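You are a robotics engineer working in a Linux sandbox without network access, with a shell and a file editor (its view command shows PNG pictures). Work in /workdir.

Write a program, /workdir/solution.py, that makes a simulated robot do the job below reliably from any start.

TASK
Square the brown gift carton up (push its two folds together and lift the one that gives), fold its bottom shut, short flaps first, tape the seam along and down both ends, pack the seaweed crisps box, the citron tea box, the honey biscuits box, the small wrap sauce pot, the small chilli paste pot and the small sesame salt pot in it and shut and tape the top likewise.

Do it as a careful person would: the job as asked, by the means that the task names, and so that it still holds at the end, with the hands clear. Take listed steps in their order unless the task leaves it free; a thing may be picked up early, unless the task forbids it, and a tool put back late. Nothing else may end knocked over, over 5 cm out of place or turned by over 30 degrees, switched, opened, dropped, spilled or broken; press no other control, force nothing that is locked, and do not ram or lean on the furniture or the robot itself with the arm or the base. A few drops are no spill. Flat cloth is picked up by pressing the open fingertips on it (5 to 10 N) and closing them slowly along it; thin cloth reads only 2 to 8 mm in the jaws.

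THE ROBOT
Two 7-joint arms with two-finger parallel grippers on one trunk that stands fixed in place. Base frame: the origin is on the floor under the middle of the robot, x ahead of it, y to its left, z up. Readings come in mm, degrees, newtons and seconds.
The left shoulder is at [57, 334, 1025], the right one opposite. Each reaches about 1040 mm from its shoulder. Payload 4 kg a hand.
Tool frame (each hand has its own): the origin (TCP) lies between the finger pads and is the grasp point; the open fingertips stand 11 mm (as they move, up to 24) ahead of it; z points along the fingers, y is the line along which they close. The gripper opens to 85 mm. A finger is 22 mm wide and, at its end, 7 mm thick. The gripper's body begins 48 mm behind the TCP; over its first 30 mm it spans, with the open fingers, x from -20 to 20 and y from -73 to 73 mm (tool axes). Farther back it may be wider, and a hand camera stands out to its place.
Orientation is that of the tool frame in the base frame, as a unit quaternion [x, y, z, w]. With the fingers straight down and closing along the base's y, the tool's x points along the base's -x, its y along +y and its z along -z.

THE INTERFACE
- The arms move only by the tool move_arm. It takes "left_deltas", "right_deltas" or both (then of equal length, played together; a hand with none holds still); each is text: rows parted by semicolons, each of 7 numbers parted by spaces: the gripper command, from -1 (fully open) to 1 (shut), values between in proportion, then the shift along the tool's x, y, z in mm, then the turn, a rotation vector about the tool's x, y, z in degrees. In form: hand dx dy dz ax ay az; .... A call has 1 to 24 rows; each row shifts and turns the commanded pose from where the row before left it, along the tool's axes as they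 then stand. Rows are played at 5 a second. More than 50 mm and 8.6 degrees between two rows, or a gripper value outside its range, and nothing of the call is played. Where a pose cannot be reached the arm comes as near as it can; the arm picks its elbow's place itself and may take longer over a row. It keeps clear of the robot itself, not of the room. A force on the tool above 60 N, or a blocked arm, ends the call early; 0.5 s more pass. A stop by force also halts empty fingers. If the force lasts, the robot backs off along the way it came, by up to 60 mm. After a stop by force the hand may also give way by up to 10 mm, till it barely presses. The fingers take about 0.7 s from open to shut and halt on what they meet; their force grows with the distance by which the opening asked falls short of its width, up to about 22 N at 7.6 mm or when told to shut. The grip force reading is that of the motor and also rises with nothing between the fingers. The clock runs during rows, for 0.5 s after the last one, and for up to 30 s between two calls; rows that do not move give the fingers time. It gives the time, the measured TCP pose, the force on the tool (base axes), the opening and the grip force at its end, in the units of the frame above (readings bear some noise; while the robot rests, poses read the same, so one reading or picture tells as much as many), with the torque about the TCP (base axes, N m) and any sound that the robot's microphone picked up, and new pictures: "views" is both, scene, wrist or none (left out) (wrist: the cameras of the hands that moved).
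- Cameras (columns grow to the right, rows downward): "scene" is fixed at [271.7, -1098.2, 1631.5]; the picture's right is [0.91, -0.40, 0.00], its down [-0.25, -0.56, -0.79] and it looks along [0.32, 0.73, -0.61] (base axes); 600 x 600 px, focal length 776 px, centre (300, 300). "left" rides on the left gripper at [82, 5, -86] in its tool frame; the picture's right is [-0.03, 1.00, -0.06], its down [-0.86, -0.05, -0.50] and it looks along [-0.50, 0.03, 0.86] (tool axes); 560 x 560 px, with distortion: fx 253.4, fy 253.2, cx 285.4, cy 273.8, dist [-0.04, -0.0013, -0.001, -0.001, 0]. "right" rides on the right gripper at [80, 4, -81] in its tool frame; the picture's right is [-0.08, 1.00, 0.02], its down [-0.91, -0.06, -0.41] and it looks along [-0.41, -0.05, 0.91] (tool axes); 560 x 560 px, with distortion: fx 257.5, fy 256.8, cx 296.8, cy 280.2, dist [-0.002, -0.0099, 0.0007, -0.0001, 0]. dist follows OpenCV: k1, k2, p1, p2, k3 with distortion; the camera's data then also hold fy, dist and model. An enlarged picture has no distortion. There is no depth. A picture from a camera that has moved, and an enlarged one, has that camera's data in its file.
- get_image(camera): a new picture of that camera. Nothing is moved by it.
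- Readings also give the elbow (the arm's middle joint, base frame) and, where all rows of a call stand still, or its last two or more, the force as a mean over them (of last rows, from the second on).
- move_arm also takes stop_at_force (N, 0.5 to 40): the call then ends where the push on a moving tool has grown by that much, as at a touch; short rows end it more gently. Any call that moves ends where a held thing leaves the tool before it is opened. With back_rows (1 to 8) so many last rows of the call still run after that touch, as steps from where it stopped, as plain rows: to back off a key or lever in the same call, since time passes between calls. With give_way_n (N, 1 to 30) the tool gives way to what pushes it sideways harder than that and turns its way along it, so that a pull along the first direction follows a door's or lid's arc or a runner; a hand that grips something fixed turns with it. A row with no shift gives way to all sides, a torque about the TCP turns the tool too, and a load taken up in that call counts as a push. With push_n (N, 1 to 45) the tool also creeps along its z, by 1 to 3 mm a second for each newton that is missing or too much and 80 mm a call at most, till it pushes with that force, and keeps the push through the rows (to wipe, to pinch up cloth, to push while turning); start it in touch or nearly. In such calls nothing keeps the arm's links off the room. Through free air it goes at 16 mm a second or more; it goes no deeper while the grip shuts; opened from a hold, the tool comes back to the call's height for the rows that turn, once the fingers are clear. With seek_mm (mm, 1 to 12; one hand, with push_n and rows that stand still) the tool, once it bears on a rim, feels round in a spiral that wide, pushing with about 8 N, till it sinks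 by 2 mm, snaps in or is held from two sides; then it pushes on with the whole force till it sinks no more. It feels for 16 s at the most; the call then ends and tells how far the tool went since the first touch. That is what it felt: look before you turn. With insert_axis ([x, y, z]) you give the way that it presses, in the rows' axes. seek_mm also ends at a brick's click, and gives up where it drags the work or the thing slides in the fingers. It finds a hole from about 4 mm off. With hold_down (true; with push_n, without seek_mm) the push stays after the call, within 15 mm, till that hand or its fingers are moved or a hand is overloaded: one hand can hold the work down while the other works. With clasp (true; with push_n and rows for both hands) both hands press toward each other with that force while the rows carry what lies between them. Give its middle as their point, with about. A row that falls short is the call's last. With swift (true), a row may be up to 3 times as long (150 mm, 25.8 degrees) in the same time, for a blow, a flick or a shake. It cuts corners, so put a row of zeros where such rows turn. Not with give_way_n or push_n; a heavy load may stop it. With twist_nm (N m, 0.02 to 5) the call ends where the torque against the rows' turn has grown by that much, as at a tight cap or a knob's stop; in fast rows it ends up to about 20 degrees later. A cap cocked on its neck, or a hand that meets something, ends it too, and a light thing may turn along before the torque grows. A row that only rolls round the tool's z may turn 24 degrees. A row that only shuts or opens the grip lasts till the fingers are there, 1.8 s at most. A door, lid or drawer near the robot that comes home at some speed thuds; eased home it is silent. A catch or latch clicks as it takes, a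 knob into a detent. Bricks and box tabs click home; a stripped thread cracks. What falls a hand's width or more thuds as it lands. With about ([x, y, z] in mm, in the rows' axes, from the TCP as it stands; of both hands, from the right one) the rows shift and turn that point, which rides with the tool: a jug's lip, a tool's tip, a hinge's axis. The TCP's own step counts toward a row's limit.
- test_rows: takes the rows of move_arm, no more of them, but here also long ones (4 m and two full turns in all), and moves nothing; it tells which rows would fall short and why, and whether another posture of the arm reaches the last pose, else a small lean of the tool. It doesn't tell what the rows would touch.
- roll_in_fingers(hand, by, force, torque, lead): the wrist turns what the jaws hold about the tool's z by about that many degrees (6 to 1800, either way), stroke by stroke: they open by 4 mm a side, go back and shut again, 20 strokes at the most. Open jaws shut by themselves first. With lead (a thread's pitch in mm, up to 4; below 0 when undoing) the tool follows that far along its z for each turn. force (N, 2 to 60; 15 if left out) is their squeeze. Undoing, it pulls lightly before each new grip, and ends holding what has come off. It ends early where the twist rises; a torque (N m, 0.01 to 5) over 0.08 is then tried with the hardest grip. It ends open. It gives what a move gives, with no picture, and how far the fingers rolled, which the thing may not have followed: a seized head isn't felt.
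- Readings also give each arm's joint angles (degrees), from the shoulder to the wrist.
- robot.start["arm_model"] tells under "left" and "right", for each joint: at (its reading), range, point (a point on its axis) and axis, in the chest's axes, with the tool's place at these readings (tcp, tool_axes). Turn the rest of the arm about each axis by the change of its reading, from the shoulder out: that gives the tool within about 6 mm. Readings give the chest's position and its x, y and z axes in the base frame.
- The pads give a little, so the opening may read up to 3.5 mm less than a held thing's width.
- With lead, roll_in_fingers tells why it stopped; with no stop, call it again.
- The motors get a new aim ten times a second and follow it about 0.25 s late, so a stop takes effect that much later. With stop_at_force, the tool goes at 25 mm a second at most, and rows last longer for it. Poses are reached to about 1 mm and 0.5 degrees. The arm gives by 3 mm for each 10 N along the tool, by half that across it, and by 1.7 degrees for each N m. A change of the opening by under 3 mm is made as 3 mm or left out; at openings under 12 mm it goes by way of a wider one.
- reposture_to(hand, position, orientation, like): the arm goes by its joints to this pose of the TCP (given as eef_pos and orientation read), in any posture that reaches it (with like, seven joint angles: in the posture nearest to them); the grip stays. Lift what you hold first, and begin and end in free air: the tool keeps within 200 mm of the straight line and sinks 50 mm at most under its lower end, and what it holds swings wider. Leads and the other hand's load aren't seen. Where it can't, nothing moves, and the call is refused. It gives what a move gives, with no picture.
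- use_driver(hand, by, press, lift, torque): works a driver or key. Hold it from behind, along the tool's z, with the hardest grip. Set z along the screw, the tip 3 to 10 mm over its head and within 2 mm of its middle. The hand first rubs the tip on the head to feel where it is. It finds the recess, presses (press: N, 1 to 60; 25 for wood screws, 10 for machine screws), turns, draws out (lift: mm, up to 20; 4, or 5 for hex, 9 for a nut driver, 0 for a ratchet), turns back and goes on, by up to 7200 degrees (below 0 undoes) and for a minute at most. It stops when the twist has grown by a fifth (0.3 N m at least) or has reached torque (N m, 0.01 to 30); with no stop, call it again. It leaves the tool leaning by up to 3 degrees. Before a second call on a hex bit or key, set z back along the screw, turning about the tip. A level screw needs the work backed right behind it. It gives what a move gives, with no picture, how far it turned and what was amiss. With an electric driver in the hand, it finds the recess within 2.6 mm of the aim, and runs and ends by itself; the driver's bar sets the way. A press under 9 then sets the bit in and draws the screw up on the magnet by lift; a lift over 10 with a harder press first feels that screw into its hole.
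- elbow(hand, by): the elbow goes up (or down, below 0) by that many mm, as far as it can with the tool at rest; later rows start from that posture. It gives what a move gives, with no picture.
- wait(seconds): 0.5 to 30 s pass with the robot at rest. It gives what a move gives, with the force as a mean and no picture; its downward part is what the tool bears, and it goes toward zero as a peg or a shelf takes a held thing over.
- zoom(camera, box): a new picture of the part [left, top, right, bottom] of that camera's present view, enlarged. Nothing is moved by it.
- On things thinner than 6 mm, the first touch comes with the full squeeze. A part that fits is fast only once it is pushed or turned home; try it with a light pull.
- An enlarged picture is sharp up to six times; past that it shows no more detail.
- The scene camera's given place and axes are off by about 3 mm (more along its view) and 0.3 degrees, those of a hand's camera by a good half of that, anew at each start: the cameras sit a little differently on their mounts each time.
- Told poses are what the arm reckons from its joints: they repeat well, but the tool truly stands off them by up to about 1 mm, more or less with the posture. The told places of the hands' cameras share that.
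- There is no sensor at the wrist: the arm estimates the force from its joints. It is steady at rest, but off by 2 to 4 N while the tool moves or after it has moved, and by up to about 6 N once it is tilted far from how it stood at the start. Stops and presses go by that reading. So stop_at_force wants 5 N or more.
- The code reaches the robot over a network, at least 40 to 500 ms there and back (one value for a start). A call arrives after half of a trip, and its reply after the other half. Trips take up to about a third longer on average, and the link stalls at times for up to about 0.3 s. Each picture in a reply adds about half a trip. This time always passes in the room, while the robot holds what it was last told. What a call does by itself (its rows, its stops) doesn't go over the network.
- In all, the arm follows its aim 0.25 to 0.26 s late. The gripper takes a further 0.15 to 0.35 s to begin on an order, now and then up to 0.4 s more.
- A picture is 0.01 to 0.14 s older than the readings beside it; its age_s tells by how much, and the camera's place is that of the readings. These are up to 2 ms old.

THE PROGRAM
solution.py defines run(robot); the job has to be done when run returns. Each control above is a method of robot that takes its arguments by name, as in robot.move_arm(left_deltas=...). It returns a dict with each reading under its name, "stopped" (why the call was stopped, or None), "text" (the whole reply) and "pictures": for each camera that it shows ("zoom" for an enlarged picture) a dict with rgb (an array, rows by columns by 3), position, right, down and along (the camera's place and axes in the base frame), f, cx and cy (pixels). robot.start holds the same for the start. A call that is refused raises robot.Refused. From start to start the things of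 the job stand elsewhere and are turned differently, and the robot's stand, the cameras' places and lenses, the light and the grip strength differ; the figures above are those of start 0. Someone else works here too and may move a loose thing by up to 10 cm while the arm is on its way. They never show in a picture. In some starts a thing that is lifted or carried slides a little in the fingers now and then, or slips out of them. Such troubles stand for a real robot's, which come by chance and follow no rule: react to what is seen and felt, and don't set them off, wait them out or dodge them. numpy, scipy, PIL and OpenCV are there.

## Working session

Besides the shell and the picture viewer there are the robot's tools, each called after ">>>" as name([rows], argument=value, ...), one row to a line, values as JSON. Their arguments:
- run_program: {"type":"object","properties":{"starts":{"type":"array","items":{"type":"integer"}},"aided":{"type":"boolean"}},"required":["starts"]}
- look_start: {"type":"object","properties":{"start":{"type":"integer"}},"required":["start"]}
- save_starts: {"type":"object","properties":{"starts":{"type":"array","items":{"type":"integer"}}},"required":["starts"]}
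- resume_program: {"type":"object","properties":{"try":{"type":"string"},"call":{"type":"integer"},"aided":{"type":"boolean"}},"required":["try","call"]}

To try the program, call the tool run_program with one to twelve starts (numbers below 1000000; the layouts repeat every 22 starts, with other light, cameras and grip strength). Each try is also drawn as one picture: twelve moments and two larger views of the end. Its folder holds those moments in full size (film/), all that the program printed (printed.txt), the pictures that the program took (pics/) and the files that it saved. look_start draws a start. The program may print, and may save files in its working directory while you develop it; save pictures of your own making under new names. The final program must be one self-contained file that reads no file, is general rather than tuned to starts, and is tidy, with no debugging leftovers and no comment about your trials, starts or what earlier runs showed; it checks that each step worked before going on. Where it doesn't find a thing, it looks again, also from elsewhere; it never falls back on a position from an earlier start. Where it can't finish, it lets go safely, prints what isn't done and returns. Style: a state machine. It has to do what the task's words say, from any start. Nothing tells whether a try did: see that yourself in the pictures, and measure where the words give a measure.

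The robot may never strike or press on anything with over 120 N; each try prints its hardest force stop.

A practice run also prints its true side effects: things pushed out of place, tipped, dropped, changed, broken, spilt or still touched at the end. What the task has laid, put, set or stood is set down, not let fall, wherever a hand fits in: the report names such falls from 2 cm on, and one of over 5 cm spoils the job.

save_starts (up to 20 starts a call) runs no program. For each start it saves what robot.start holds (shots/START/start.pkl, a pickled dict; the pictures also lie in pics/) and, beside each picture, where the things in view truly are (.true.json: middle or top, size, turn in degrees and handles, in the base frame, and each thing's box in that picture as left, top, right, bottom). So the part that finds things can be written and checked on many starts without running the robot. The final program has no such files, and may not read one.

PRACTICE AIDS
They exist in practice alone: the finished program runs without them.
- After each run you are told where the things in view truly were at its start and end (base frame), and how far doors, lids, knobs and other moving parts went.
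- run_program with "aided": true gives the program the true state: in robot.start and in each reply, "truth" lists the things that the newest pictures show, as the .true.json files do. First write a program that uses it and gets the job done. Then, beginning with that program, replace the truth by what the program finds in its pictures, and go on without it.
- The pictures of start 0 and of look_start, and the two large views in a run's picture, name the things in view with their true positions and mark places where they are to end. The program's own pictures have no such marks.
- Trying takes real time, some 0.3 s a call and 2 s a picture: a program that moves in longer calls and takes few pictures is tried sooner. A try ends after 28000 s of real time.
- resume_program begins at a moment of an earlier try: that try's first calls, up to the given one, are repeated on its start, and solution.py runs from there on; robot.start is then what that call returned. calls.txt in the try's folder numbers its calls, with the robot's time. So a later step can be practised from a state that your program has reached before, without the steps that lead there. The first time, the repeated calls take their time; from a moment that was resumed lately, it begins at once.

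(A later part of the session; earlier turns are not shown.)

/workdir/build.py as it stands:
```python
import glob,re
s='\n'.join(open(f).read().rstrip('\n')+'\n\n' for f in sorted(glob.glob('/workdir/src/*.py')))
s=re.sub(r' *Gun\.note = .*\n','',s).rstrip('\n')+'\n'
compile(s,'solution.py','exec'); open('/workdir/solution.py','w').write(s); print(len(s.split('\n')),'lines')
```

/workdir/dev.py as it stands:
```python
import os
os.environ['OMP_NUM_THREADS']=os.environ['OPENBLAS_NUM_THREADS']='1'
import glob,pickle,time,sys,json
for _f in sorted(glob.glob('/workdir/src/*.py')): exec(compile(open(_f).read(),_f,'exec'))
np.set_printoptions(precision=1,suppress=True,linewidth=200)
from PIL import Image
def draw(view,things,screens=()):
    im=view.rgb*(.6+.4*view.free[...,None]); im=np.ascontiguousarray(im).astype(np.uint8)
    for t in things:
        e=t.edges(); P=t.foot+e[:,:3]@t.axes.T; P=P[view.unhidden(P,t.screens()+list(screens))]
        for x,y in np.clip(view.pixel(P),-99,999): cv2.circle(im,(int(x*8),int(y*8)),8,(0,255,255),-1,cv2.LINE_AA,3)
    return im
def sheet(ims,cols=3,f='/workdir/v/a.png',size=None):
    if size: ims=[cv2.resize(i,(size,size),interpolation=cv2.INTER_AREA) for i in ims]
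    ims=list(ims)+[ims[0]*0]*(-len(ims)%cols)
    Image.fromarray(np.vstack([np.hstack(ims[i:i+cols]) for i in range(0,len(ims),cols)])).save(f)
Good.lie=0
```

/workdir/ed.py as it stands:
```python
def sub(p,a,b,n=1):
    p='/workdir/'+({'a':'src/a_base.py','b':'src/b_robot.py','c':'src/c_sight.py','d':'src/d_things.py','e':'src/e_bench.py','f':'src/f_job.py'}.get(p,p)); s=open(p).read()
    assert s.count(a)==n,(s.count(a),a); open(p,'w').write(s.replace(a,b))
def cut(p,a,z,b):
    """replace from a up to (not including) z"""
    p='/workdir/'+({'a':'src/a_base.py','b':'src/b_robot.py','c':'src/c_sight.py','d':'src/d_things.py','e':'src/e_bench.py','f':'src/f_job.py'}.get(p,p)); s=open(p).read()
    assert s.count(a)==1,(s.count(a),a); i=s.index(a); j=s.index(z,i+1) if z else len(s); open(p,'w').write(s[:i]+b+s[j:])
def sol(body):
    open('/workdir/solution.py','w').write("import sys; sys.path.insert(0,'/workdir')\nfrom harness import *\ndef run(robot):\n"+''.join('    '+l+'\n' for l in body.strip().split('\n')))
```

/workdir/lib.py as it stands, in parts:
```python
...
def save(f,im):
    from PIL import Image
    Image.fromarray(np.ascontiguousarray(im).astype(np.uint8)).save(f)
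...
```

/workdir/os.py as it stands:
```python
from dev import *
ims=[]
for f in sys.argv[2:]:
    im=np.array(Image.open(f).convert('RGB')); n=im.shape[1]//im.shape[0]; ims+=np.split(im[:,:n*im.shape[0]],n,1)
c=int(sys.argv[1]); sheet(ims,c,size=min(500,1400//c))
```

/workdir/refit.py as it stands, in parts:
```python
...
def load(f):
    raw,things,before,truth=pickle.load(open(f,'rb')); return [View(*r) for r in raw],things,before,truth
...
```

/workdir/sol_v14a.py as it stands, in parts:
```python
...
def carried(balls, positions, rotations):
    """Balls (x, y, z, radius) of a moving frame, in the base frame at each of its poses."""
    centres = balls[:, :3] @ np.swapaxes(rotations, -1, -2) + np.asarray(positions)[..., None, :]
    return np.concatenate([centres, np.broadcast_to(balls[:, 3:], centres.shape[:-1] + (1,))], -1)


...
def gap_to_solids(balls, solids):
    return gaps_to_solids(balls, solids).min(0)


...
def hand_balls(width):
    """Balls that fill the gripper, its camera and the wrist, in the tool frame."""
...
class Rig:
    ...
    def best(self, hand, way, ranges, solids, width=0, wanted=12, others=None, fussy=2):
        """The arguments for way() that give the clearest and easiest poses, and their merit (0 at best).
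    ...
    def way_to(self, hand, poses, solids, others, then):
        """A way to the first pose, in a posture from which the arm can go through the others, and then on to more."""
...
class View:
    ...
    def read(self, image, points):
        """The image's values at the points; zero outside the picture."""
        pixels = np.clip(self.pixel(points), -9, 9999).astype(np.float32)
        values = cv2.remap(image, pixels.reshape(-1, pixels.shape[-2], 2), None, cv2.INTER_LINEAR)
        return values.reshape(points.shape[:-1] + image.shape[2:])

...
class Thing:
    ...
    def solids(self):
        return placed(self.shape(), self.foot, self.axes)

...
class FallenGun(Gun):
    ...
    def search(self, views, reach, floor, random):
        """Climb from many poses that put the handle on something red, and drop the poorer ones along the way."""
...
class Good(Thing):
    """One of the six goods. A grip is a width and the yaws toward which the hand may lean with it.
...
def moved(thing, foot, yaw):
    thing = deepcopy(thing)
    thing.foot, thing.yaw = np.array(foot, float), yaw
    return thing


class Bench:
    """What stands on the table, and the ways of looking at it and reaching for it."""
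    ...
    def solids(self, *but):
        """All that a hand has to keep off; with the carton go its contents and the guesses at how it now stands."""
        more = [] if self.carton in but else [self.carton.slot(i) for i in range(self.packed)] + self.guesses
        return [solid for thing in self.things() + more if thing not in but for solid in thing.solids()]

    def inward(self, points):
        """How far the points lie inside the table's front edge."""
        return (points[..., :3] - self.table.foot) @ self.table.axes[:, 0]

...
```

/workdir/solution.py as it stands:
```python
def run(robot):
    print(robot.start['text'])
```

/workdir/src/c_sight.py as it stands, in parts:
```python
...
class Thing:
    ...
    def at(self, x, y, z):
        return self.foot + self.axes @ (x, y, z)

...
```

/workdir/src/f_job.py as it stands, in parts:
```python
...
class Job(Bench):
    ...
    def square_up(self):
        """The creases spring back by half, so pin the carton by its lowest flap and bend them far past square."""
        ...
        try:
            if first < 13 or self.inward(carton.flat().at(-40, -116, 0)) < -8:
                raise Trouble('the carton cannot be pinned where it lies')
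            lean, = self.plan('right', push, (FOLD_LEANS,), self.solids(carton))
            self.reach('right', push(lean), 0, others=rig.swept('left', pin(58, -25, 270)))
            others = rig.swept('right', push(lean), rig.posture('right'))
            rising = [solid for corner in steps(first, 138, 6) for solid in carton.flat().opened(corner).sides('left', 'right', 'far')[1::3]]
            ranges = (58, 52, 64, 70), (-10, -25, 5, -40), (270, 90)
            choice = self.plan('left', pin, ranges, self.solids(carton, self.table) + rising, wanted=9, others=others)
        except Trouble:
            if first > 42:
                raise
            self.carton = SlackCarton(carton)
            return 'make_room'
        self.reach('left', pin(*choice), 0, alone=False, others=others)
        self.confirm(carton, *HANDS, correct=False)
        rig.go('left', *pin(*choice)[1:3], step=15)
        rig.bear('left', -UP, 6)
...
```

```bash
cd /workdir && cat > t1.py <<'E'
from dev import *
import dev,harness
Good.lie=0
class Done(Exception): pass
def job(f):
    J,st=pickle.load(open(f,'rb')); out=[]
    def reach(hand,poses,width=None,alone=True,others=None,then=None):
        J.rig.reading[hand+'_width']=width; way=J.rig.way_to(hand,poses,J.solids(),others,None); J.rig.reading[hand+'_joint angles']=np.degrees(way[-1])
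    J.rig.reading['left_joint angles']=[-38.5, 25.8, 7.8, 87.3, -3.6, 67.1, -133.1]
    J.reach=reach
    def plan(hand,way,ranges,solids,**k):
        if way.__name__!='pin': return Bench.plan(J,hand,way,ranges,solids,**k)
        top=J.table.solids()[:1]; sunk=[top[0]._replace(centre=top[0].centre-3*UP)]
        for more,rg in (([],ranges),(sunk,ranges),(sunk,((58,52,64,70,46),(-10,-25,5,-40,20),(270,90)))):
            c,m=J.rig.best(hand,way,rg,solids+more,**k)
            out.append('%s %4.0f gap %4.1f'%(c,m,gap_to_solids(carried(hand_balls(0),*way(*c)[-1]),top).min()) if c else 'none')
        out.append('in %.0f c%.0f y%.0f'%(J.inward(way(58,0,90)[-1][0]),J.carton.angle['corner'],J.carton.foot[1]))
        raise Done
    J.plan=plan
    try: J.square_up()
    except (Done,Trouble) as e: pass
    return f[5:17],out
if __name__=='__main__':
    from multiprocessing import Pool
    fs=[]
    for d in sorted(glob.glob('runs/084_*')+glob.glob('runs/07[35]_*')+glob.glob('runs/069_*')):
        m=re.search(r'^(\d+) SQUARE_UP',open(d+'/log.txt').read(),re.M)
        if m: fs.append('%s/ck_%03d.pkl'%(d,int(m[1])))
    for f,o in Pool(2).map(job,fs): print(f,*o,sep=' | ')
E
./py t1.py; rm -f log.txt moves.txt
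```

```text
069_start66/ | (58, -10, 270)    0 gap  3.8 | (58, -10, 270)   -4 gap  3.8 | (58, -10, 270)   -4 gap  3.8 | in 46 c24 y-291
069_start67/ | (64, -25, 270)   -6 gap  2.7 | (64, -25, 270)  -13 gap  2.7 | (64, -25, 270)  -13 gap  2.7 | in 4 c24 y-379
069_start68/ | (58, -10, 270)    0 gap  3.8 | (58, -10, 270)   -4 gap  3.8 | (58, -10, 270)   -4 gap  3.8 | in 11 c25 y-324
069_start73/ | (70, -40, 90)  -14 gap  3.2 | (64, -40, 90)  -16 gap  4.3 | (64, -40, 90)  -16 gap  4.3 | in -15 c24 y-434
069_start76/ | (58, -10, 270)    0 gap  3.8 | (58, -10, 270)   -4 gap  3.8 | (58, -10, 270)   -4 gap  3.8 | in 10 c25 y-246
069_start77/ | (58, -10, 270)    0 gap  3.8 | (58, -10, 270)   -4 gap  3.8 | (58, -10, 270)   -4 gap  3.8 | in 6 c24 y-370
069_start82/ | (58, -10, 270)    0 gap  3.8 | (58, -10, 270)   -4 gap  3.8 | (58, -10, 270)   -4 gap  3.8 | in 1 c24 y-322
069_start83/ | (58, -10, 270)    0 gap  3.8 | (58, -10, 270)   -4 gap  3.8 | (58, -10, 270)   -4 gap  3.8 | in 17 c25 y-408
073_start101 | (58, -10, 270)    0 gap  3.8 | (58, -10, 270)   -4 gap  3.8 | (58, -10, 270)   -4 gap  3.8 | in 6 c24 y-130
073_start103 | (58, -10, 270)    0 gap  3.8 | (58, -10, 270)   -4 gap  3.8 | (58, -10, 270)   -4 gap  3.8 | in 2 c24 y-181
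073_start104 | (58, -10, 270)    0 gap  3.8 | (58, -10, 270)   -4 gap  3.8 | (58, -10, 270)   -4 gap  3.8 | in -3 c24 y-325
073_start86/ | (58, -10, 270)    0 gap  3.8 | (58, -10, 270)   -4 gap  3.8 | (58, -10, 270)   -4 gap  3.8 | in 34 c24 y-394
073_start87/ | (58, -25, 270)   -4 gap  3.8 | (58, -25, 270)   -8 gap  3.8 | (58, -25, 270)   -8 gap  3.8 | in 48 c26 y-297
073_start89/ | (58, -10, 270)    0 gap  3.8 | (58, -10, 270)   -4 gap  3.8 | (58, -10, 270)   -4 gap  3.8 | in 53 c25 y-354
073_start91/ | (58, -10, 270)   -3 gap  3.8 | (58, -25, 270)   -6 gap  3.8 | (58, -25, 270)   -6 gap  3.8 | in 45 c24 y-442
073_start95/ | (70, -25, 270)  -14 gap  3.6 | (64, -40, 90)  -17 gap  3.5 | (64, -40, 90)  -17 gap  3.5 | in -14 c24 y-433
075_start84/ | (58, -10, 270)   -3 gap  3.0 | (52, -10, 270)   -6 gap  4.8 | (52, -10, 270)   -6 gap  4.8 | in 57 c25 y-156
075_start85/ | (58, -10, 270)    0 gap  3.8 | (58, -10, 270)   -4 gap  3.8 | (58, -10, 270)   -4 gap  3.8 | in 16 c23 y-323
075_start88/ | (58, -10, 270)    0 gap  3.8 | (58, -10, 270)   -4 gap  3.8 | (58, -10, 270)   -4 gap  3.8 | in 45 c25 y-294
075_start90/ | (58, -10, 270)    0 gap  3.8 | (58, -10, 270)   -4 gap  3.8 | (58, -10, 270)   -4 gap  3.8 | in 11 c24 y-335
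075_start92/ | (58, -10, 270)    0 gap  3.8 | (58, -10, 270)   -4 gap  3.8 | (58, -10, 270)   -4 gap  3.8 | in 5 c26 y-286
075_start93/ | (58, -10, 270)    0 gap  3.8 | (58, -10, 270)   -4 gap  3.8 | (58, -10, 270)   -4 gap  3.8 | in 16 c24 y-116
075_start94/ | (58, -10, 270)    0 gap  3.8 | (58, -10, 270)   -4 gap  3.8 | (58, -10, 270)   -4 gap  3.8 | in 39 c25 y-307
075_start96/ | (58, -10, 270)    0 gap  3.8 | (58, -10, 270)   -4 gap  3.8 | (58, -10, 270)   -4 gap  3.8 | in 30 c25 y-242
075_start97/ | (58, -10, 270)    0 gap  3.8 | (58, -10, 270)   -4 gap  3.8 | (58, -10, 270)   -4 gap  3.8 | in 4 c24 y-274
075_start98/ | (58, -10, 270)    0 gap  3.8 | (58, -10, 270)   -4 gap  3.8 | (58, -10, 270)   -4 gap  3.8 | in 1 c24 y-247
084_start121 | (58, -10, 270)    0 gap  3.8 | (58, -10, 270)   -4 gap  3.8 | (58, -10, 270)   -4 gap  3.8 | in 8 c24 y-377
084_start122 | (58, -25, 270)   -2 gap  3.8 | (58, -25, 270)   -6 gap  3.8 | (58, -25, 270)   -6 gap  3.8 | in 29 c24 y-268
084_start123 | (58, -10, 270)    0 gap  3.8 | (58, -10, 270)   -4 gap  3.8 | (58, -10, 270)   -4 gap  3.8 | in 6 c24 y-131
084_start124 | (58, -10, 270)    0 gap  3.0 | (58, -10, 270)   -6 gap  3.0 | (58, -10, 270)   -6 gap  3.0 | in 65 c24 y-256
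084_start125 | (58, -10, 270)    0 gap  1.1 | (52, -10, 270)   -6 gap  4.8 | (52, -10, 270)   -6 gap  4.8 | in 75 c25 y-143
084_start126 | (58, -10, 270)    0 gap  3.8 | (58, -10, 270)   -4 gap  3.8 | (58, -10, 270)   -4 gap  3.8 | in 3 c24 y-330
084_start127 | (58, -10, 270)    0 gap  3.8 | (58, -10, 270)   -4 gap  3.8 | (58, -10, 270)   -4 gap  3.8 | in 19 c25 y-410
084_start128 | (58, -10, 270)   -2 gap  3.0 | (52, -10, 270)   -6 gap  4.8 | (52, -10, 270)   -6 gap  4.8 | in 57 c24 y-158
084_start129 | (58, -10, 270)    0 gap  3.8 | (58, -10, 270)   -4 gap  3.8 | (58, -10, 270)   -4 gap  3.8 | in 13 c24 y-324
084_start130 | (58, -10, 270)    0 gap  3.8 | (58, -10, 270)   -4 gap  3.8 | (58, -10, 270)   -4 gap  3.8 | in 29 c25 y-408
084_start131 | (70, -40, 90)  -14 gap -19.7 | (58, -40, 90)  -20 gap  1.1 | (58, -40, 90)  -20 gap  1.1 | in 103 c24 y-382
```

```bash
cd /workdir && python3 - <<'E'
from ed import *
sub('f',"""            choice = self.plan('left', pin, ranges, self.solids(carton, self.table) + rising, wanted=9, others=others)
""","""            table_top = moved(self.table, self.table.at(0, 0, -3), self.table.yaw).solids()[:1]
            choice = self.plan('left', pin, ranges, self.solids(carton, self.table) + rising + table_top, wanted=9, others=others)
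""")
E
python3 build.py && cp solution.py sol_v14b.py && rm -rf src_bak14 && cp -r src src_bak14
cat > ends.py <<'E'
import sys,glob
from PIL import Image, ImageDraw
ds=sorted(glob.glob('runs/%s_start*'%sys.argv[1]))
ds=[d for d in ds if len(sys.argv)<3 or d.split('start')[1] in sys.argv[2:]]
W,H,cols=400,300,4
im=Image.new('RGB',(W*cols,H*((len(ds)+cols-1)//cols)))
for i,d in enumerate(ds):
    a=Image.open(sorted(glob.glob(d+'/film/*.png'))[-1]).convert('RGB').resize((W,H),Image.LANCZOS)
    ImageDraw.Draw(a).text((4,H-14),d.split('start')[1],fill=(255,255,0))
    im.paste(a,(W*(i%cols),H*(i//cols)))
im.save('v/a.png')
E
ls runs/100_start148/film; python3 -c "
from PIL import Image; import glob
print([Image.open(f).size for f in sorted(glob.glob('runs/100_start148/film/*'))][-3:], Image.open('runs/100_start148/film.png').size)"
```

```text
2145 lines
00_0s.png
01_40s.png
02_86s.png
03_140s.png
04_210s.png
05_300s.png
06_466s.png
07_654s.png
08_812s.png
09_952s.png
10_1179s.png
11_1354s.png
[(640, 400), (640, 400), (640, 400)] (1280, 1000)
```

>>> run_program(starts=[151,153,154,155,156,157,158,159])

```text
start 151: the program ran to its end; ended at 1238 s after 480 calls; force stops 0; side effects: none; picture: runs/102_start151/film.png
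truly, at the start (base frame, mm): brown gift carton middle [670.0, -205.0, 732.0], turned -111.0 degrees; seaweed crisps box middle [623.0, 172.0, 752.0], turned 11.0 degrees; brown gift carton inside top [633.0, -190.0, 814.0], turned -111.0 degrees; citron tea box middle [643.0, 3.0, 752.0], turned -6.0 degrees; honey biscuits box middle [629.0, 98.0, 752.0], turned 166.0 degrees; small wrap sauce pot middle [702.0, 169.0, 752.0], turned -91.0 degrees; small chilli paste pot middle [706.0, 86.0, 752.0], turned -53.0 degrees; small sesame salt pot middle [735.0, 21.0, 752.0], turned 173.0 degrees; brown gift carton back bottom flap middle [532.0, -323.0, 742.0], turned to 0.0 degrees (shut 90.0, open 0.0); brown gift carton front bottom flap middle [590.0, -174.0, 732.0], turned to 0.0 degrees (shut 90.0, open 0.0); brown gift carton left bottom flap middle [602.0, -152.0, 739.0], turned to 0.0 degrees (shut 90.0, open 0.0); brown gift carton back wall middle [613.0, -354.0, 742.0], turned to 178.0 degrees (shut 90.0, open 0.0); brown gift carton left wall middle [679.0, -181.0, 739.0], turned to 2.0 degrees (shut 90.0, open 0.0); goods tray middle [664.0, 96.0, 736.0], turned 7.0 degrees; brown gift carton back top flap middle [693.0, -385.0, 742.0], turned to 0.0 degrees (shut 90.0, open 0.0); brown gift carton left top flap middle [756.0, -211.0, 739.0], turned to 0.0 degrees (shut 90.0, open 0.0)
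truly, at the end (base frame, mm): brown gift carton middle [729.0, -259.0, 778.0], turned -92.0 degrees; seaweed crisps box middle [646.0, -318.0, 792.0], turned 178.0 degrees; brown gift carton inside top [648.0, -257.0, 738.0], turned -92.0 degrees; citron tea box middle [647.0, -262.0, 790.0], turned -1.0 degrees; honey biscuits box middle [649.0, -201.0, 792.0], turned 178.0 degrees; small wrap sauce pot middle [646.0, -323.0, 756.0], turned 142.0 degrees; small chilli paste pot middle [650.0, -198.0, 756.0], turned -11.0 degrees; brown gift carton right top flap middle [644.0, -326.0, 820.0], turned to 90.0 degrees (shut 90.0, open 0.0); brown gift carton right wall middle [644.0, -367.0, 778.0], turned to 88.0 degrees (shut 90.0, open 0.0); brown gift carton back top flap middle [606.0, -261.0, 823.0], turned to 90.3 degrees (shut 90.0, open 0.0); brown gift carton back wall middle [566.0, -260.0, 778.0], turned to 92.0 degrees (shut 90.0, open 0.0); brown gift carton front top flap middle [689.0, -258.0, 823.0], turned to 90.3 degrees (shut 90.0, open 0.0)
truly, parts that move: brown gift carton back bottom flap turns from 90 (shut) to 0 (open) degrees: 0 at the start, 0 to 90.3 on the way, 90 at the end; brown gift carton front bottom flap turns from 90 (shut) to 0 (open) degrees: 0 at the start, -0.7 to 90.3 on the way, 90 at the end; brown gift carton left bottom flap turns from 90 (shut) to 0 (open) degrees: 0 at the start, 0 to 91.7 on the way, 89.7 at the end; brown gift carton back wall turns from 90 (shut) to 0 (open) degrees: 178 at the start, 45 to 178 on the way, 92 at the end; brown gift carton left wall turns from 90 (shut) to 0 (open) degrees: 2 at the start, 2 to 91.2 on the way, 88 at the end; brown gift carton back top flap turns from 90 (shut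) to 0 (open) degrees: 0 at the start, 0 to 90.3 on the way, 90.3 at the end; brown gift carton left top flap turns from 90 (shut) to 0 (open) degrees: 0 at the start, 0 to 92.4 on the way, 90 at the end; brown gift carton right wall turns from 90 (shut) to 0 (open) degrees: 2 at the start, 2 to 135 on the way, 88 at the end
The carton is packed, shut and taped.

start 153: the program ran to its end; ended at 1306 s after 555 calls; force stops 0; side effects: none; picture: runs/102_start153/film.png
truly, at the start (base frame, mm): brown gift carton middle [655.0, -278.0, 751.0], turned -70.0 degrees; seaweed crisps box middle [630.0, 51.0, 771.0], turned -85.0 degrees; brown gift carton inside top [618.0, -291.0, 833.0], turned -70.0 degrees; citron tea box middle [786.0, -12.0, 771.0], turned 61.0 degrees; honey biscuits box middle [711.0, 24.0, 771.0], turned 7.0 degrees; small wrap sauce pot middle [612.0, -28.0, 771.0], turned -38.0 degrees; small chilli paste pot middle [740.0, -89.0, 771.0], turned -52.0 degrees; small sesame salt pot middle [676.0, -49.0, 771.0], turned 14.0 degrees; brown gift carton left bottom flap middle [569.0, -283.0, 758.0], turned to 0.0 degrees (shut 90.0, open 0.0); brown gift carton front bottom flap middle [574.0, -308.0, 751.0], turned to 0.0 degrees (shut 90.0, open 0.0); brown gift carton back bottom flap middle [629.0, -458.0, 761.0], turned to 0.0 degrees (shut 90.0, open 0.0); brown gift carton left wall middle [646.0, -254.0, 758.0], turned to 2.0 degrees (shut 90.0, open 0.0); brown gift carton back wall middle [710.0, -428.0, 761.0], turned to 178.0 degrees (shut 90.0, open 0.0); brown gift carton left top flap middle [724.0, -226.0, 758.0], turned to 0.0 degrees (shut 90.0, open 0.0); brown gift carton front top flap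 middle [736.0, -248.0, 751.0], turned to 0.0 degrees (shut 90.0, open 0.0); brown gift carton back top flap middle [791.0, -398.0, 761.0], turned to 0.0 degrees (shut 90.0, open 0.0)
truly, at the end (base frame, mm): brown gift carton middle [713.0, -305.0, 797.0], turned -92.0 degrees; seaweed crisps box middle [630.0, -365.0, 811.0], turned 178.0 degrees; brown gift carton inside top [631.0, -302.0, 757.0], turned -92.0 degrees; citron tea box middle [632.0, -306.0, 807.0], turned 178.0 degrees; honey biscuits box middle [632.0, -245.0, 811.0], turned 178.0 degrees; small wrap sauce pot middle [629.0, -364.0, 775.0], turned 173.0 degrees; small chilli paste pot middle [632.0, -305.0, 771.0], turned -167.0 degrees; small sesame salt pot middle [632.0, -244.0, 775.0], turned -24.0 degrees; brown gift carton right top flap middle [627.0, -371.0, 839.0], turned to 90.0 degrees (shut 90.0, open 0.0); brown gift carton back top flap middle [590.0, -306.0, 842.0], turned to 90.3 degrees (shut 90.0, open 0.0); brown gift carton right wall middle [627.0, -412.0, 797.0], turned to 88.0 degrees (shut 90.0, open 0.0); brown gift carton back wall middle [549.0, -305.0, 797.0], turned to 92.0 degrees (shut 90.0, open 0.0); brown gift carton front top flap middle [672.0, -304.0, 842.0], turned to 90.3 degrees (shut 90.0, open 0.0); brown gift carton left top flap middle [635.0, -239.0, 839.0], turned to 90.0 degrees (shut 90.0, open 0.0); red tape gun middle [670.0, -666.0, 778.0], turned -21.0 degrees; brown gift carton back bottom flap middle [590.0, -306.0, 751.0], turned to 90.0 degrees (shut 90.0, open 0.0)
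truly, parts that move: brown gift carton left bottom flap turns from 90 (shut) to 0 (open) degrees: 0 at the start, 0 to 91.7 on the way, 89.7 at the end; brown gift carton front bottom flap turns from 90 (shut) to 0 (open) degrees: 0 at the start, -0.3 to 90.3 on the way, 90 at the end; brown gift carton back bottom flap turns from 90 (shut) to 0 (open) degrees: 0 at the start, 0 to 90.3 on the way, 90 at the end; brown gift carton left wall turns from 90 (shut) to 0 (open) degrees: 2 at the start, 2 to 91.4 on the way, 88 at the end; brown gift carton back wall turns from 90 (shut) to 0 (open) degrees: 178 at the start, 45 to 178 on the way, 92 at the end; brown gift carton left top flap turns from 90 (shut) to 0 (open) degrees: 0 at the start, 0 to 92.4 on the way, 90 at the end; brown gift carton front top flap turns from 90 (shut) to 0 (open) degrees: 0 at the start, -0.5 to 90.3 on the way, 90.3 at the end; brown gift carton back top flap turns from 90 (shut) to 0 (open) degrees: 0 at the start, -0.1 to 90.3 on the way, 90.3 at the end
The carton is packed, shut and taped.

start 154: the program ran to its end; ended at 1289 s after 526 calls; force stops 0; side effects: none; picture: runs/102_start154/film.png
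truly, at the start (base frame, mm): brown gift carton middle [706.0, -230.0, 738.0], turned -92.0 degrees; seaweed crisps box middle [714.0, 94.0, 758.0], turned -153.0 degrees; brown gift carton inside top [667.0, -229.0, 820.0], turned -92.0 degrees; citron tea box middle [692.0, 20.0, 758.0], turned 162.0 degrees; honey biscuits box middle [742.0, 186.0, 758.0], turned 159.0 degrees; small wrap sauce pot middle [634.0, 134.0, 758.0], turned 110.0 degrees; small chilli paste pot middle [665.0, 199.0, 758.0], turned 37.0 degrees; small sesame salt pot middle [613.0, 52.0, 758.0], turned 158.0 degrees; brown gift carton left bottom flap middle [625.0, -202.0, 745.0], turned to 0.0 degrees (shut 90.0, open 0.0); brown gift carton front bottom flap middle [620.0, -227.0, 738.0], turned to 0.0 degrees (shut 90.0, open 0.0); brown gift carton back bottom flap middle [614.0, -387.0, 748.0], turned to 0.0 degrees (shut 90.0, open 0.0); brown gift carton left wall middle [707.0, -205.0, 745.0], turned to 2.0 degrees (shut 90.0, open 0.0); brown gift carton back wall middle [701.0, -390.0, 748.0], turned to 178.0 degrees (shut 90.0, open 0.0); goods tray middle [682.0, 112.0, 742.0], turned 169.0 degrees; brown gift carton left top flap middle [789.0, -208.0, 745.0], turned to 0.0 degrees (shut 90.0, open 0.0); brown gift carton front top flap middle [792.0, -233.0, 738.0], turned to 0.0 degrees (shut 90.0, open 0.0)
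truly, at the end (base frame, mm): brown gift carton middle [743.0, -238.0, 784.0], turned -92.0 degrees; seaweed crisps box middle [664.0, -183.0, 797.0], turned 0.0 degrees; brown gift carton inside top [662.0, -234.0, 744.0], turned -92.0 degrees; citron tea box middle [660.0, -235.0, 796.0], turned -2.0 degrees; honey biscuits box middle [658.0, -294.0, 797.0], turned -3.0 degrees; small wrap sauce pot middle [660.0, -170.0, 761.0], turned 177.0 degrees; small chilli paste pot middle [659.0, -301.0, 761.0], turned -71.0 degrees; small sesame salt pot middle [661.0, -236.0, 760.0], turned 59.0 degrees; brown gift carton right top flap middle [658.0, -303.0, 825.0], turned to 90.0 degrees (shut 90.0, open 0.0); brown gift carton right wall middle [657.0, -344.0, 784.0], turned to 88.0 degrees (shut 90.0, open 0.0); brown gift carton back top flap middle [620.0, -238.0, 829.0], turned to 90.3 degrees (shut 90.0, open 0.0); brown gift carton back wall middle [580.0, -237.0, 784.0], turned to 92.0 degrees (shut 90.0, open 0.0)
truly, parts that move: brown gift carton left bottom flap turns from 90 (shut) to 0 (open) degrees: 0 at the start, 0 to 91.7 on the way, 89.7 at the end; brown gift carton front bottom flap turns from 90 (shut) to 0 (open) degrees: 0 at the start, 0 to 90.3 on the way, 90 at the end; brown gift carton back bottom flap turns from 90 (shut) to 0 (open) degrees: 0 at the start, 0 to 90.3 on the way, 90 at the end; brown gift carton left wall turns from 90 (shut) to 0 (open) degrees: 2 at the start, 2 to 91.3 on the way, 88 at the end; brown gift carton back wall turns from 90 (shut) to 0 (open) degrees: 178 at the start, 45 to 178 on the way, 92 at the end; brown gift carton left top flap turns from 90 (shut) to 0 (open) degrees: 0 at the start, 0 to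 91.9 on the way, 90 at the end; brown gift carton front top flap turns from 90 (shut) to 0 (open) degrees: 0 at the start, -0.5 to 90.3 on the way, 90.3 at the end; brown gift carton back top flap turns from 90 (shut) to 0 (open) degrees: 0 at the start, -0.1 to 90.3 on the way, 90.3 at the end
The carton is packed, shut and taped.

start 155: the program ran to its end; ended at 1360 s after 524 calls; force stops 0; side effects: none; picture: runs/102_start155/film.png
truly, at the start (base frame, mm): seaweed crisps box middle [611.0, -18.0, 756.0], turned 73.0 degrees; brown gift carton inside top [528.0, -280.0, 818.0], turned -86.0 degrees; citron tea box middle [684.0, -15.0, 756.0], turned -86.0 degrees; honey biscuits box middle [761.0, -20.0, 756.0], turned 72.0 degrees; small wrap sauce pot middle [761.0, -110.0, 756.0], turned 91.0 degrees; small chilli paste pot middle [693.0, -95.0, 756.0], turned -102.0 degrees; small sesame salt pot middle [612.0, -99.0, 756.0], turned 130.0 degrees; brown gift carton left bottom flap middle [484.0, -258.0, 743.0], turned to 0.0 degrees (shut 90.0, open 0.0); brown gift carton front bottom flap middle [482.0, -283.0, 736.0], turned to 0.0 degrees (shut 90.0, open 0.0); brown gift carton left wall middle [566.0, -252.0, 743.0], turned to 2.0 degrees (shut 90.0, open 0.0); brown gift carton back bottom flap middle [492.0, -443.0, 745.0], turned to 0.0 degrees (shut 90.0, open 0.0); brown gift carton left top flap middle [649.0, -247.0, 743.0], turned to 0.0 degrees (shut 90.0, open 0.0); brown gift carton front top flap middle [654.0, -272.0, 736.0], turned to 0.0 degrees (shut 90.0, open 0.0); brown gift carton back wall middle [578.0, -437.0, 745.0], turned to 178.0 degrees (shut 90.0, open 0.0); brown gift carton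 right bottom flap middle [498.0, -467.0, 739.0], turned to -0.0 degrees (shut 90.0, open 0.0); brown gift carton right wall middle [580.0, -462.0, 739.0], turned to 2.0 degrees (shut 90.0, open 0.0)
truly, at the end (base frame, mm): brown gift carton middle [668.0, -345.0, 782.0], turned -91.0 degrees; seaweed crisps box middle [588.0, -289.0, 795.0], turned 178.0 degrees; citron tea box middle [586.0, -403.0, 795.0], turned 178.0 degrees; honey biscuits box middle [587.0, -345.0, 793.0], turned -1.0 degrees; brown gift carton right top flap middle [583.0, -412.0, 823.0], turned to 90.0 degrees (shut 90.0, open 0.0); brown gift carton back top flap middle [545.0, -348.0, 827.0], turned to 90.3 degrees (shut 90.0, open 0.0); brown gift carton right wall middle [583.0, -453.0, 782.0], turned to 88.0 degrees (shut 90.0, open 0.0); brown gift carton back wall middle [504.0, -347.0, 782.0], turned to 92.0 degrees (shut 90.0, open 0.0); brown gift carton front top flap middle [627.0, -344.0, 827.0], turned to 90.3 degrees (shut 90.0, open 0.0); brown gift carton left top flap middle [589.0, -280.0, 823.0], turned to 90.0 degrees (shut 90.0, open 0.0); red tape gun middle [610.0, -633.0, 763.0], turned -37.0 degrees; brown gift carton left wall middle [588.0, -239.0, 782.0], turned to 88.0 degrees (shut 90.0, open 0.0); brown gift carton left bottom flap middle [589.0, -280.0, 740.0], turned to 89.7 degrees (shut 90.0, open 0.0)
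truly, parts that move: brown gift carton left bottom flap turns from 90 (shut) to 0 (open) degrees: 0 at the start, 0 to 91.5 on the way, 89.7 at the end; brown gift carton front bottom flap turns from 90 (shut) to 0 (open) degrees: 0 at the start, -0.3 to 90.3 on the way, 90 at the end; brown gift carton left wall turns from 90 (shut) to 0 (open) degrees: 2 at the start, 2 to 135 on the way, 88 at the end; brown gift carton back bottom flap turns from 90 (shut) to 0 (open) degrees: 0 at the start, 0 to 90.3 on the way, 90 at the end; brown gift carton left top flap turns from 90 (shut) to 0 (open) degrees: 0 at the start, 0 to 92.8 on the way, 90 at the end; brown gift carton front top flap turns from 90 (shut) to 0 (open) degrees: 0 at the start, 0 to 90.3 on the way, 90.3 at the end; brown gift carton back wall turns from 90 (shut) to 0 (open) degrees: 178 at the start, 45 to 178 on the way, 92 at the end; brown gift carton right bottom flap turns from 90 (shut) to 0 (open) degrees: -0 at the start, -0 to 91.2 on the way, 89.7 at the end
The carton is packed, shut and taped.

start 156: the program ran to its end; ended at 1425 s after 552 calls; force stops 0; side effects: none; picture: runs/102_start156/film.png
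truly, at the start (base frame, mm): brown gift carton middle [669.0, -205.0, 748.0], turned -92.0 degrees; seaweed crisps box middle [694.0, 50.0, 768.0], turned 136.0 degrees; brown gift carton inside top [629.0, -204.0, 830.0], turned -92.0 degrees; citron tea box middle [765.0, 76.0, 768.0], turned -46.0 degrees; honey biscuits box middle [617.0, 16.0, 768.0], turned 133.0 degrees; small wrap sauce pot middle [651.0, 115.0, 768.0], turned 30.0 degrees; small chilli paste pot middle [725.0, 161.0, 768.0], turned 15.0 degrees; small sesame salt pot middle [579.0, 106.0, 768.0], turned 179.0 degrees; brown gift carton left bottom flap middle [588.0, -177.0, 755.0], turned to 0.0 degrees (shut 90.0, open 0.0); brown gift carton front bottom flap middle [583.0, -202.0, 748.0], turned to 0.0 degrees (shut 90.0, open 0.0); brown gift carton back bottom flap middle [576.0, -361.0, 757.0], turned to 0.0 degrees (shut 90.0, open 0.0); brown gift carton right bottom flap middle [579.0, -387.0, 751.0], turned to -0.0 degrees (shut 90.0, open 0.0); brown gift carton left wall middle [670.0, -180.0, 755.0], turned to 2.0 degrees (shut 90.0, open 0.0); brown gift carton back wall middle [662.0, -365.0, 757.0], turned to 178.0 degrees (shut 90.0, open 0.0); brown gift carton right wall middle [661.0, -390.0, 751.0], turned to 2.0 degrees (shut 90.0, open 0.0); brown gift carton left top flap middle [752.0, -183.0, 755.0], turned to 0.0 degrees (shut 90.0, open 0.0)
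truly, at the end (base frame, mm): brown gift carton middle [727.0, -278.0, 794.0], turned -91.0 degrees; seaweed crisps box middle [646.0, -218.0, 807.0], turned 179.0 degrees; brown gift carton inside top [645.0, -276.0, 754.0], turned -91.0 degrees; citron tea box middle [643.0, -340.0, 807.0], turned 179.0 degrees; honey biscuits box middle [645.0, -276.0, 804.0], turned 179.0 degrees; small wrap sauce pot middle [646.0, -218.0, 771.0], turned 128.0 degrees; small chilli paste pot middle [644.0, -336.0, 771.0], turned 12.0 degrees; small sesame salt pot middle [646.0, -279.0, 768.0], turned -90.0 degrees; brown gift carton right top flap middle [642.0, -345.0, 835.0], turned to 90.0 degrees (shut 90.0, open 0.0); brown gift carton right wall middle [643.0, -385.0, 794.0], turned to 88.1 degrees (shut 90.0, open 0.0); brown gift carton back top flap middle [604.0, -280.0, 839.0], turned to 90.3 degrees (shut 90.0, open 0.0); brown gift carton back wall middle [563.0, -279.0, 794.0], turned to 91.9 degrees (shut 90.0, open 0.0); brown gift carton front top flap middle [686.0, -277.0, 839.0], turned to 90.3 degrees (shut 90.0, open 0.0); brown gift carton back bottom flap middle [604.0, -280.0, 748.0], turned to 90.0 degrees (shut 90.0, open 0.0); red tape gun middle [736.0, -566.0, 775.0], turned 5.0 degrees
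truly, parts that move: brown gift carton left bottom flap turns from 90 (shut) to 0 (open) degrees: 0 at the start, 0 to 91.4 on the way, 89.7 at the end; brown gift carton front bottom flap turns from 90 (shut) to 0 (open) degrees: 0 at the start, -0.3 to 90.3 on the way, 90 at the end; brown gift carton back bottom flap turns from 90 (shut) to 0 (open) degrees: 0 at the start, 0 to 90.3 on the way, 90 at the end; brown gift carton right bottom flap turns from 90 (shut) to 0 (open) degrees: -0 at the start, -0 to 91.3 on the way, 89.7 at the end; brown gift carton left wall turns from 90 (shut) to 0 (open) degrees: 2 at the start, 2 to 91.1 on the way, 88.1 at the end; brown gift carton back wall turns from 90 (shut) to 0 (open) degrees: 178 at the start, 45 to 178 on the way, 91.9 at the end; brown gift carton right wall turns from 90 (shut) to 0 (open) degrees: 2 at the start, 2 to 135 on the way, 88.1 at the end; brown gift carton left top flap turns from 90 (shut) to 0 (open) degrees: 0 at the start, 0 to 92.2 on the way, 90 at the end
Trouble in tape: the tape gun has turned too far in the fingers
The carton is packed, shut and taped.

start 157: the program ran to its end; ended at 1194 s after 489 calls; force stops 0; side effects: none; picture: runs/102_start157/film.png
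truly, at the start (base frame, mm): brown gift carton middle [630.0, -364.0, 735.0], turned -102.0 degrees; seaweed crisps box middle [736.0, -89.0, 755.0], turned -132.0 degrees; brown gift carton inside top [591.0, -356.0, 817.0], turned -102.0 degrees; citron tea box middle [691.0, -151.0, 755.0], turned 145.0 degrees; honey biscuits box middle [761.0, -7.0, 755.0], turned -25.0 degrees; small wrap sauce pot middle [692.0, 34.0, 755.0], turned -154.0 degrees; small chilli paste pot middle [629.0, -97.0, 755.0], turned 115.0 degrees; small sesame salt pot middle [650.0, -27.0, 755.0], turned 130.0 degrees; brown gift carton left bottom flap middle [555.0, -323.0, 742.0], turned to 0.0 degrees (shut 90.0, open 0.0); brown gift carton front bottom flap middle [546.0, -346.0, 735.0], turned to 0.0 degrees (shut 90.0, open 0.0); brown gift carton left wall middle [635.0, -340.0, 742.0], turned to 2.0 degrees (shut 90.0, open 0.0); brown gift carton back bottom flap middle [513.0, -503.0, 744.0], turned to 0.0 degrees (shut 90.0, open 0.0); brown gift carton left top flap middle [716.0, -356.0, 742.0], turned to 0.0 degrees (shut 90.0, open 0.0); brown gift carton front top flap middle [715.0, -382.0, 735.0], turned to 0.0 degrees (shut 90.0, open 0.0); brown gift carton back wall middle [598.0, -521.0, 744.0], turned to 178.0 degrees (shut 90.0, open 0.0); brown gift carton back top flap middle [682.0, -538.0, 744.0], turned to 0.0 degrees (shut 90.0, open 0.0)
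truly, at the end (base frame, mm): brown gift carton middle [694.0, -383.0, 780.0], turned -91.0 degrees; seaweed crisps box middle [613.0, -325.0, 794.0], turned -2.0 degrees; brown gift carton inside top [613.0, -381.0, 741.0], turned -91.0 degrees; citron tea box middle [613.0, -383.0, 791.0], turned 178.0 degrees; honey biscuits box middle [612.0, -445.0, 794.0], turned 178.0 degrees; small wrap sauce pot middle [611.0, -445.0, 758.0], turned 108.0 degrees; small chilli paste pot middle [614.0, -384.0, 755.0], turned 64.0 degrees; small sesame salt pot middle [614.0, -322.0, 758.0], turned 91.0 degrees; brown gift carton right top flap middle [609.0, -450.0, 822.0], turned to 90.0 degrees (shut 90.0, open 0.0); brown gift carton back top flap middle [571.0, -386.0, 826.0], turned to 90.1 degrees (shut 90.0, open 0.0); brown gift carton back wall middle [531.0, -384.0, 780.0], turned to 92.0 degrees (shut 90.0, open 0.0); brown gift carton right wall middle [610.0, -491.0, 780.0], turned to 88.0 degrees (shut 90.0, open 0.0); brown gift carton front top flap middle [654.0, -382.0, 826.0], turned to 90.3 degrees (shut 90.0, open 0.0); brown gift carton left top flap middle [615.0, -318.0, 822.0], turned to 90.0 degrees (shut 90.0, open 0.0); brown gift carton back bottom flap middle [571.0, -386.0, 735.0], turned to 90.0 degrees (shut 90.0, open 0.0); red tape gun middle [601.0, -723.0, 762.0], turned -36.0 degrees
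truly, parts that move: brown gift carton left bottom flap turns from 90 (shut) to 0 (open) degrees: 0 at the start, 0 to 91.4 on the way, 89.7 at the end; brown gift carton front bottom flap turns from 90 (shut) to 0 (open) degrees: 0 at the start, -0.4 to 90.2 on the way, 90 at the end; brown gift carton left wall turns from 90 (shut) to 0 (open) degrees: 2 at the start, 2 to 91.9 on the way, 88 at the end; brown gift carton back bottom flap turns from 90 (shut) to 0 (open) degrees: 0 at the start, 0 to 90.3 on the way, 90 at the end; brown gift carton left top flap turns from 90 (shut) to 0 (open) degrees: 0 at the start, 0 to 92.1 on the way, 90 at the end; brown gift carton front top flap turns from 90 (shut) to 0 (open) degrees: 0 at the start, -0.8 to 90.3 on the way, 90.3 at the end; brown gift carton back wall turns from 90 (shut) to 0 (open) degrees: 178 at the start, 45 to 178 on the way, 92 at the end; brown gift carton back top flap turns from 90 (shut) to 0 (open) degrees: 0 at the start, -0.4 to 90.3 on the way, 90.1 at the end
Trouble in roll_over: the carton is not where it was
The carton is packed, shut and taped.

start 158: the program ran to its end; ended at 1331 s after 585 calls; force stops 0; side effects: none; picture: runs/102_start158/film.png
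truly, at the start (base frame, mm): brown gift carton middle [707.0, -177.0, 739.0], turned -115.0 degrees; seaweed crisps box middle [648.0, 124.0, 759.0], turned 72.0 degrees; brown gift carton inside top [671.0, -160.0, 821.0], turned -115.0 degrees; citron tea box middle [826.0, 124.0, 759.0], turned 170.0 degrees; honey biscuits box middle [735.0, 111.0, 759.0], turned 77.0 degrees; small wrap sauce pot middle [718.0, 37.0, 759.0], turned -138.0 degrees; small chilli paste pot middle [793.0, 10.0, 759.0], turned 89.0 degrees; small sesame salt pot middle [651.0, 42.0, 759.0], turned 96.0 degrees; brown gift carton back bottom flap middle [561.0, -285.0, 749.0], turned to 0.0 degrees (shut 90.0, open 0.0); brown gift carton right bottom flap middle [554.0, -310.0, 742.0], turned to -0.0 degrees (shut 90.0, open 0.0); brown gift carton front bottom flap middle [628.0, -140.0, 739.0], turned to 0.0 degrees (shut 90.0, open 0.0); brown gift carton back wall middle [639.0, -322.0, 749.0], turned to 178.0 degrees (shut 90.0, open 0.0); brown gift carton left bottom flap middle [643.0, -119.0, 746.0], turned to 0.0 degrees (shut 90.0, open 0.0); brown gift carton left wall middle [717.0, -154.0, 746.0], turned to 2.0 degrees (shut 90.0, open 0.0); brown gift carton back top flap middle [717.0, -358.0, 749.0], turned to 0.0 degrees (shut 90.0, open 0.0); brown gift carton front top flap middle [785.0, -214.0, 739.0], turned to 0.0 degrees (shut 90.0, open 0.0)
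truly, at the end (base frame, mm): brown gift carton middle [752.0, -218.0, 785.0], turned -92.0 degrees; seaweed crisps box middle [668.0, -280.0, 798.0], turned -3.0 degrees; brown gift carton inside top [670.0, -215.0, 745.0], turned -92.0 degrees; citron tea box middle [672.0, -158.0, 798.0], turned 177.0 degrees; honey biscuits box middle [670.0, -223.0, 795.0], turned 178.0 degrees; small wrap sauce pot middle [673.0, -159.0, 762.0], turned -89.0 degrees; small sesame salt pot middle [669.0, -275.0, 762.0], turned -65.0 degrees; brown gift carton right top flap middle [666.0, -284.0, 826.0], turned to 90.0 degrees (shut 90.0, open 0.0); brown gift carton right wall middle [666.0, -325.0, 785.0], turned to 88.0 degrees (shut 90.0, open 0.0); brown gift carton back top flap middle [629.0, -219.0, 830.0], turned to 90.3 degrees (shut 90.0, open 0.0); red tape gun middle [723.0, -519.0, 766.0], turned 2.0 degrees
truly, parts that move: brown gift carton back bottom flap turns from 90 (shut) to 0 (open) degrees: 0 at the start, 0 to 90.3 on the way, 90 at the end; brown gift carton right bottom flap turns from 90 (shut) to 0 (open) degrees: -0 at the start, -0 to 91.9 on the way, 89.7 at the end; brown gift carton front bottom flap turns from 90 (shut) to 0 (open) degrees: 0 at the start, -0.3 to 90.3 on the way, 90 at the end; brown gift carton back wall turns from 90 (shut) to 0 (open) degrees: 178 at the start, 45 to 178 on the way, 92 at the end; brown gift carton left bottom flap turns from 90 (shut) to 0 (open) degrees: 0 at the start, 0 to 92.1 on the way, 89.7 at the end; brown gift carton left wall turns from 90 (shut) to 0 (open) degrees: 2 at the start, 2 to 91.4 on the way, 88 at the end; brown gift carton back top flap turns from 90 (shut) to 0 (open) degrees: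 0 at the start, 0 to 90.3 on the way, 90.3 at the end; brown gift carton front top flap turns from 90 (shut) to 0 (open) degrees: 0 at the start, 0 to 90.3 on the way, 90.3 at the end
Trouble in pack: the box is not properly between the fingers
The carton is packed, shut and taped.

start 159: the program ran to its end; ended at 1230 s after 539 calls; force stops 0; side effects: none; picture: runs/102_start159/film.png
truly, at the start (base frame, mm): brown gift carton middle [667.0, -29.0, 733.0], turned -75.0 degrees; seaweed crisps box middle [734.0, 252.0, 753.0], turned -114.0 degrees; brown gift carton inside top [629.0, -39.0, 814.0], turned -75.0 degrees; citron tea box middle [689.0, 304.0, 753.0], turned -125.0 degrees; honey biscuits box middle [629.0, 355.0, 753.0], turned -125.0 degrees; small wrap sauce pot middle [563.0, 309.0, 753.0], turned 130.0 degrees; small chilli paste pot middle [667.0, 198.0, 753.0], turned 165.0 degrees; small sesame salt pot middle [613.0, 255.0, 753.0], turned 48.0 degrees; goods tray middle [657.0, 274.0, 737.0], turned -137.0 degrees; brown gift carton left bottom flap middle [581.0, -26.0, 739.0], turned to 0.0 degrees (shut 90.0, open 0.0); brown gift carton front bottom flap middle [584.0, -51.0, 733.0], turned to 0.0 degrees (shut 90.0, open 0.0); brown gift carton back bottom flap middle [624.0, -206.0, 742.0], turned to 0.0 degrees (shut 90.0, open 0.0); brown gift carton left wall middle [661.0, -5.0, 739.0], turned to 2.0 degrees (shut 90.0, open 0.0); brown gift carton right bottom flap middle [635.0, -229.0, 736.0], turned to -0.0 degrees (shut 90.0, open 0.0); brown gift carton back wall middle [708.0, -184.0, 742.0], turned to 178.0 degrees (shut 90.0, open 0.0); brown gift carton left top flap middle [741.0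, 16.0, 739.0], turned to 0.0 degrees (shut 90.0, open 0.0)
truly, at the end (base frame, mm): brown gift carton middle [752.0, -147.0, 778.0], turned -88.0 degrees; seaweed crisps box middle [670.0, -153.0, 788.0], turned -177.0 degrees; citron tea box middle [668.0, -94.0, 792.0], turned -178.0 degrees; honey biscuits box middle [673.0, -213.0, 792.0], turned -178.0 degrees; small wrap sauce pot middle [673.0, -213.0, 756.0], turned 33.0 degrees; small chilli paste pot middle [670.0, -154.0, 752.0], turned 35.0 degrees; small sesame salt pot middle [668.0, -94.0, 756.0], turned 71.0 degrees
truly, parts that move: brown gift carton left bottom flap turns from 90 (shut) to 0 (open) degrees: 0 at the start, 0 to 91.9 on the way, 89.7 at the end; brown gift carton front bottom flap turns from 90 (shut) to 0 (open) degrees: 0 at the start, -0.2 to 90.3 on the way, 90 at the end; brown gift carton back bottom flap turns from 90 (shut) to 0 (open) degrees: 0 at the start, 0 to 90.3 on the way, 90 at the end; brown gift carton left wall turns from 90 (shut) to 0 (open) degrees: 2 at the start, 2 to 91.4 on the way, 88 at the end; brown gift carton right bottom flap turns from 90 (shut) to 0 (open) degrees: -0 at the start, -0 to 91.3 on the way, 89.7 at the end; brown gift carton back wall turns from 90 (shut) to 0 (open) degrees: 178 at the start, 45 to 178 on the way, 92 at the end; brown gift carton left top flap turns from 90 (shut) to 0 (open) degrees: 0 at the start, 0 to 91.3 on the way, 90 at the end; brown gift carton right wall turns from 90 (shut) to 0 (open) degrees: 2 at the start, 2 to 135 on the way, 88 at the end
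The carton is packed, shut and taped.
```

```bash
cd /workdir; cat > ends.py <<'E'
# end scene and the program's last two pictures (both taped ends) of each try
import sys,glob
from PIL import Image, ImageDraw
ds=sorted(glob.glob('runs/%s_start*'%sys.argv[1]))
ds=[d for d in ds if len(sys.argv)<3 or d.split('start')[1] in sys.argv[2:]]
H,cols=215,2; S=344; W=S+2*H
im=Image.new('RGB',(W*cols,H*((len(ds)+cols-1)//cols)))
for i,d in enumerate(ds):
    x,y=W*(i%cols),H*(i//cols)
    a=Image.open(sorted(glob.glob(d+'/film/*.png'))[-1]).convert('RGB').resize((S,H),Image.LANCZOS)
    ImageDraw.Draw(a).text((4,H-14),d.split('start')[1],fill=(255,255,0)); im.paste(a,(x,y))
    for j,f in enumerate(sorted(glob.glob(d+'/pics/*_zoom.png'),key=lambda f:int(f.split('/')[-1].split('_')[0]))[-2:]):
        im.paste(Image.open(f).convert('RGB').resize((H,H),Image.LANCZOS),(x+S+j*H,y))
im.save('v/a.png')
E
python3 ends.py 102
```

```text
(no output)
```

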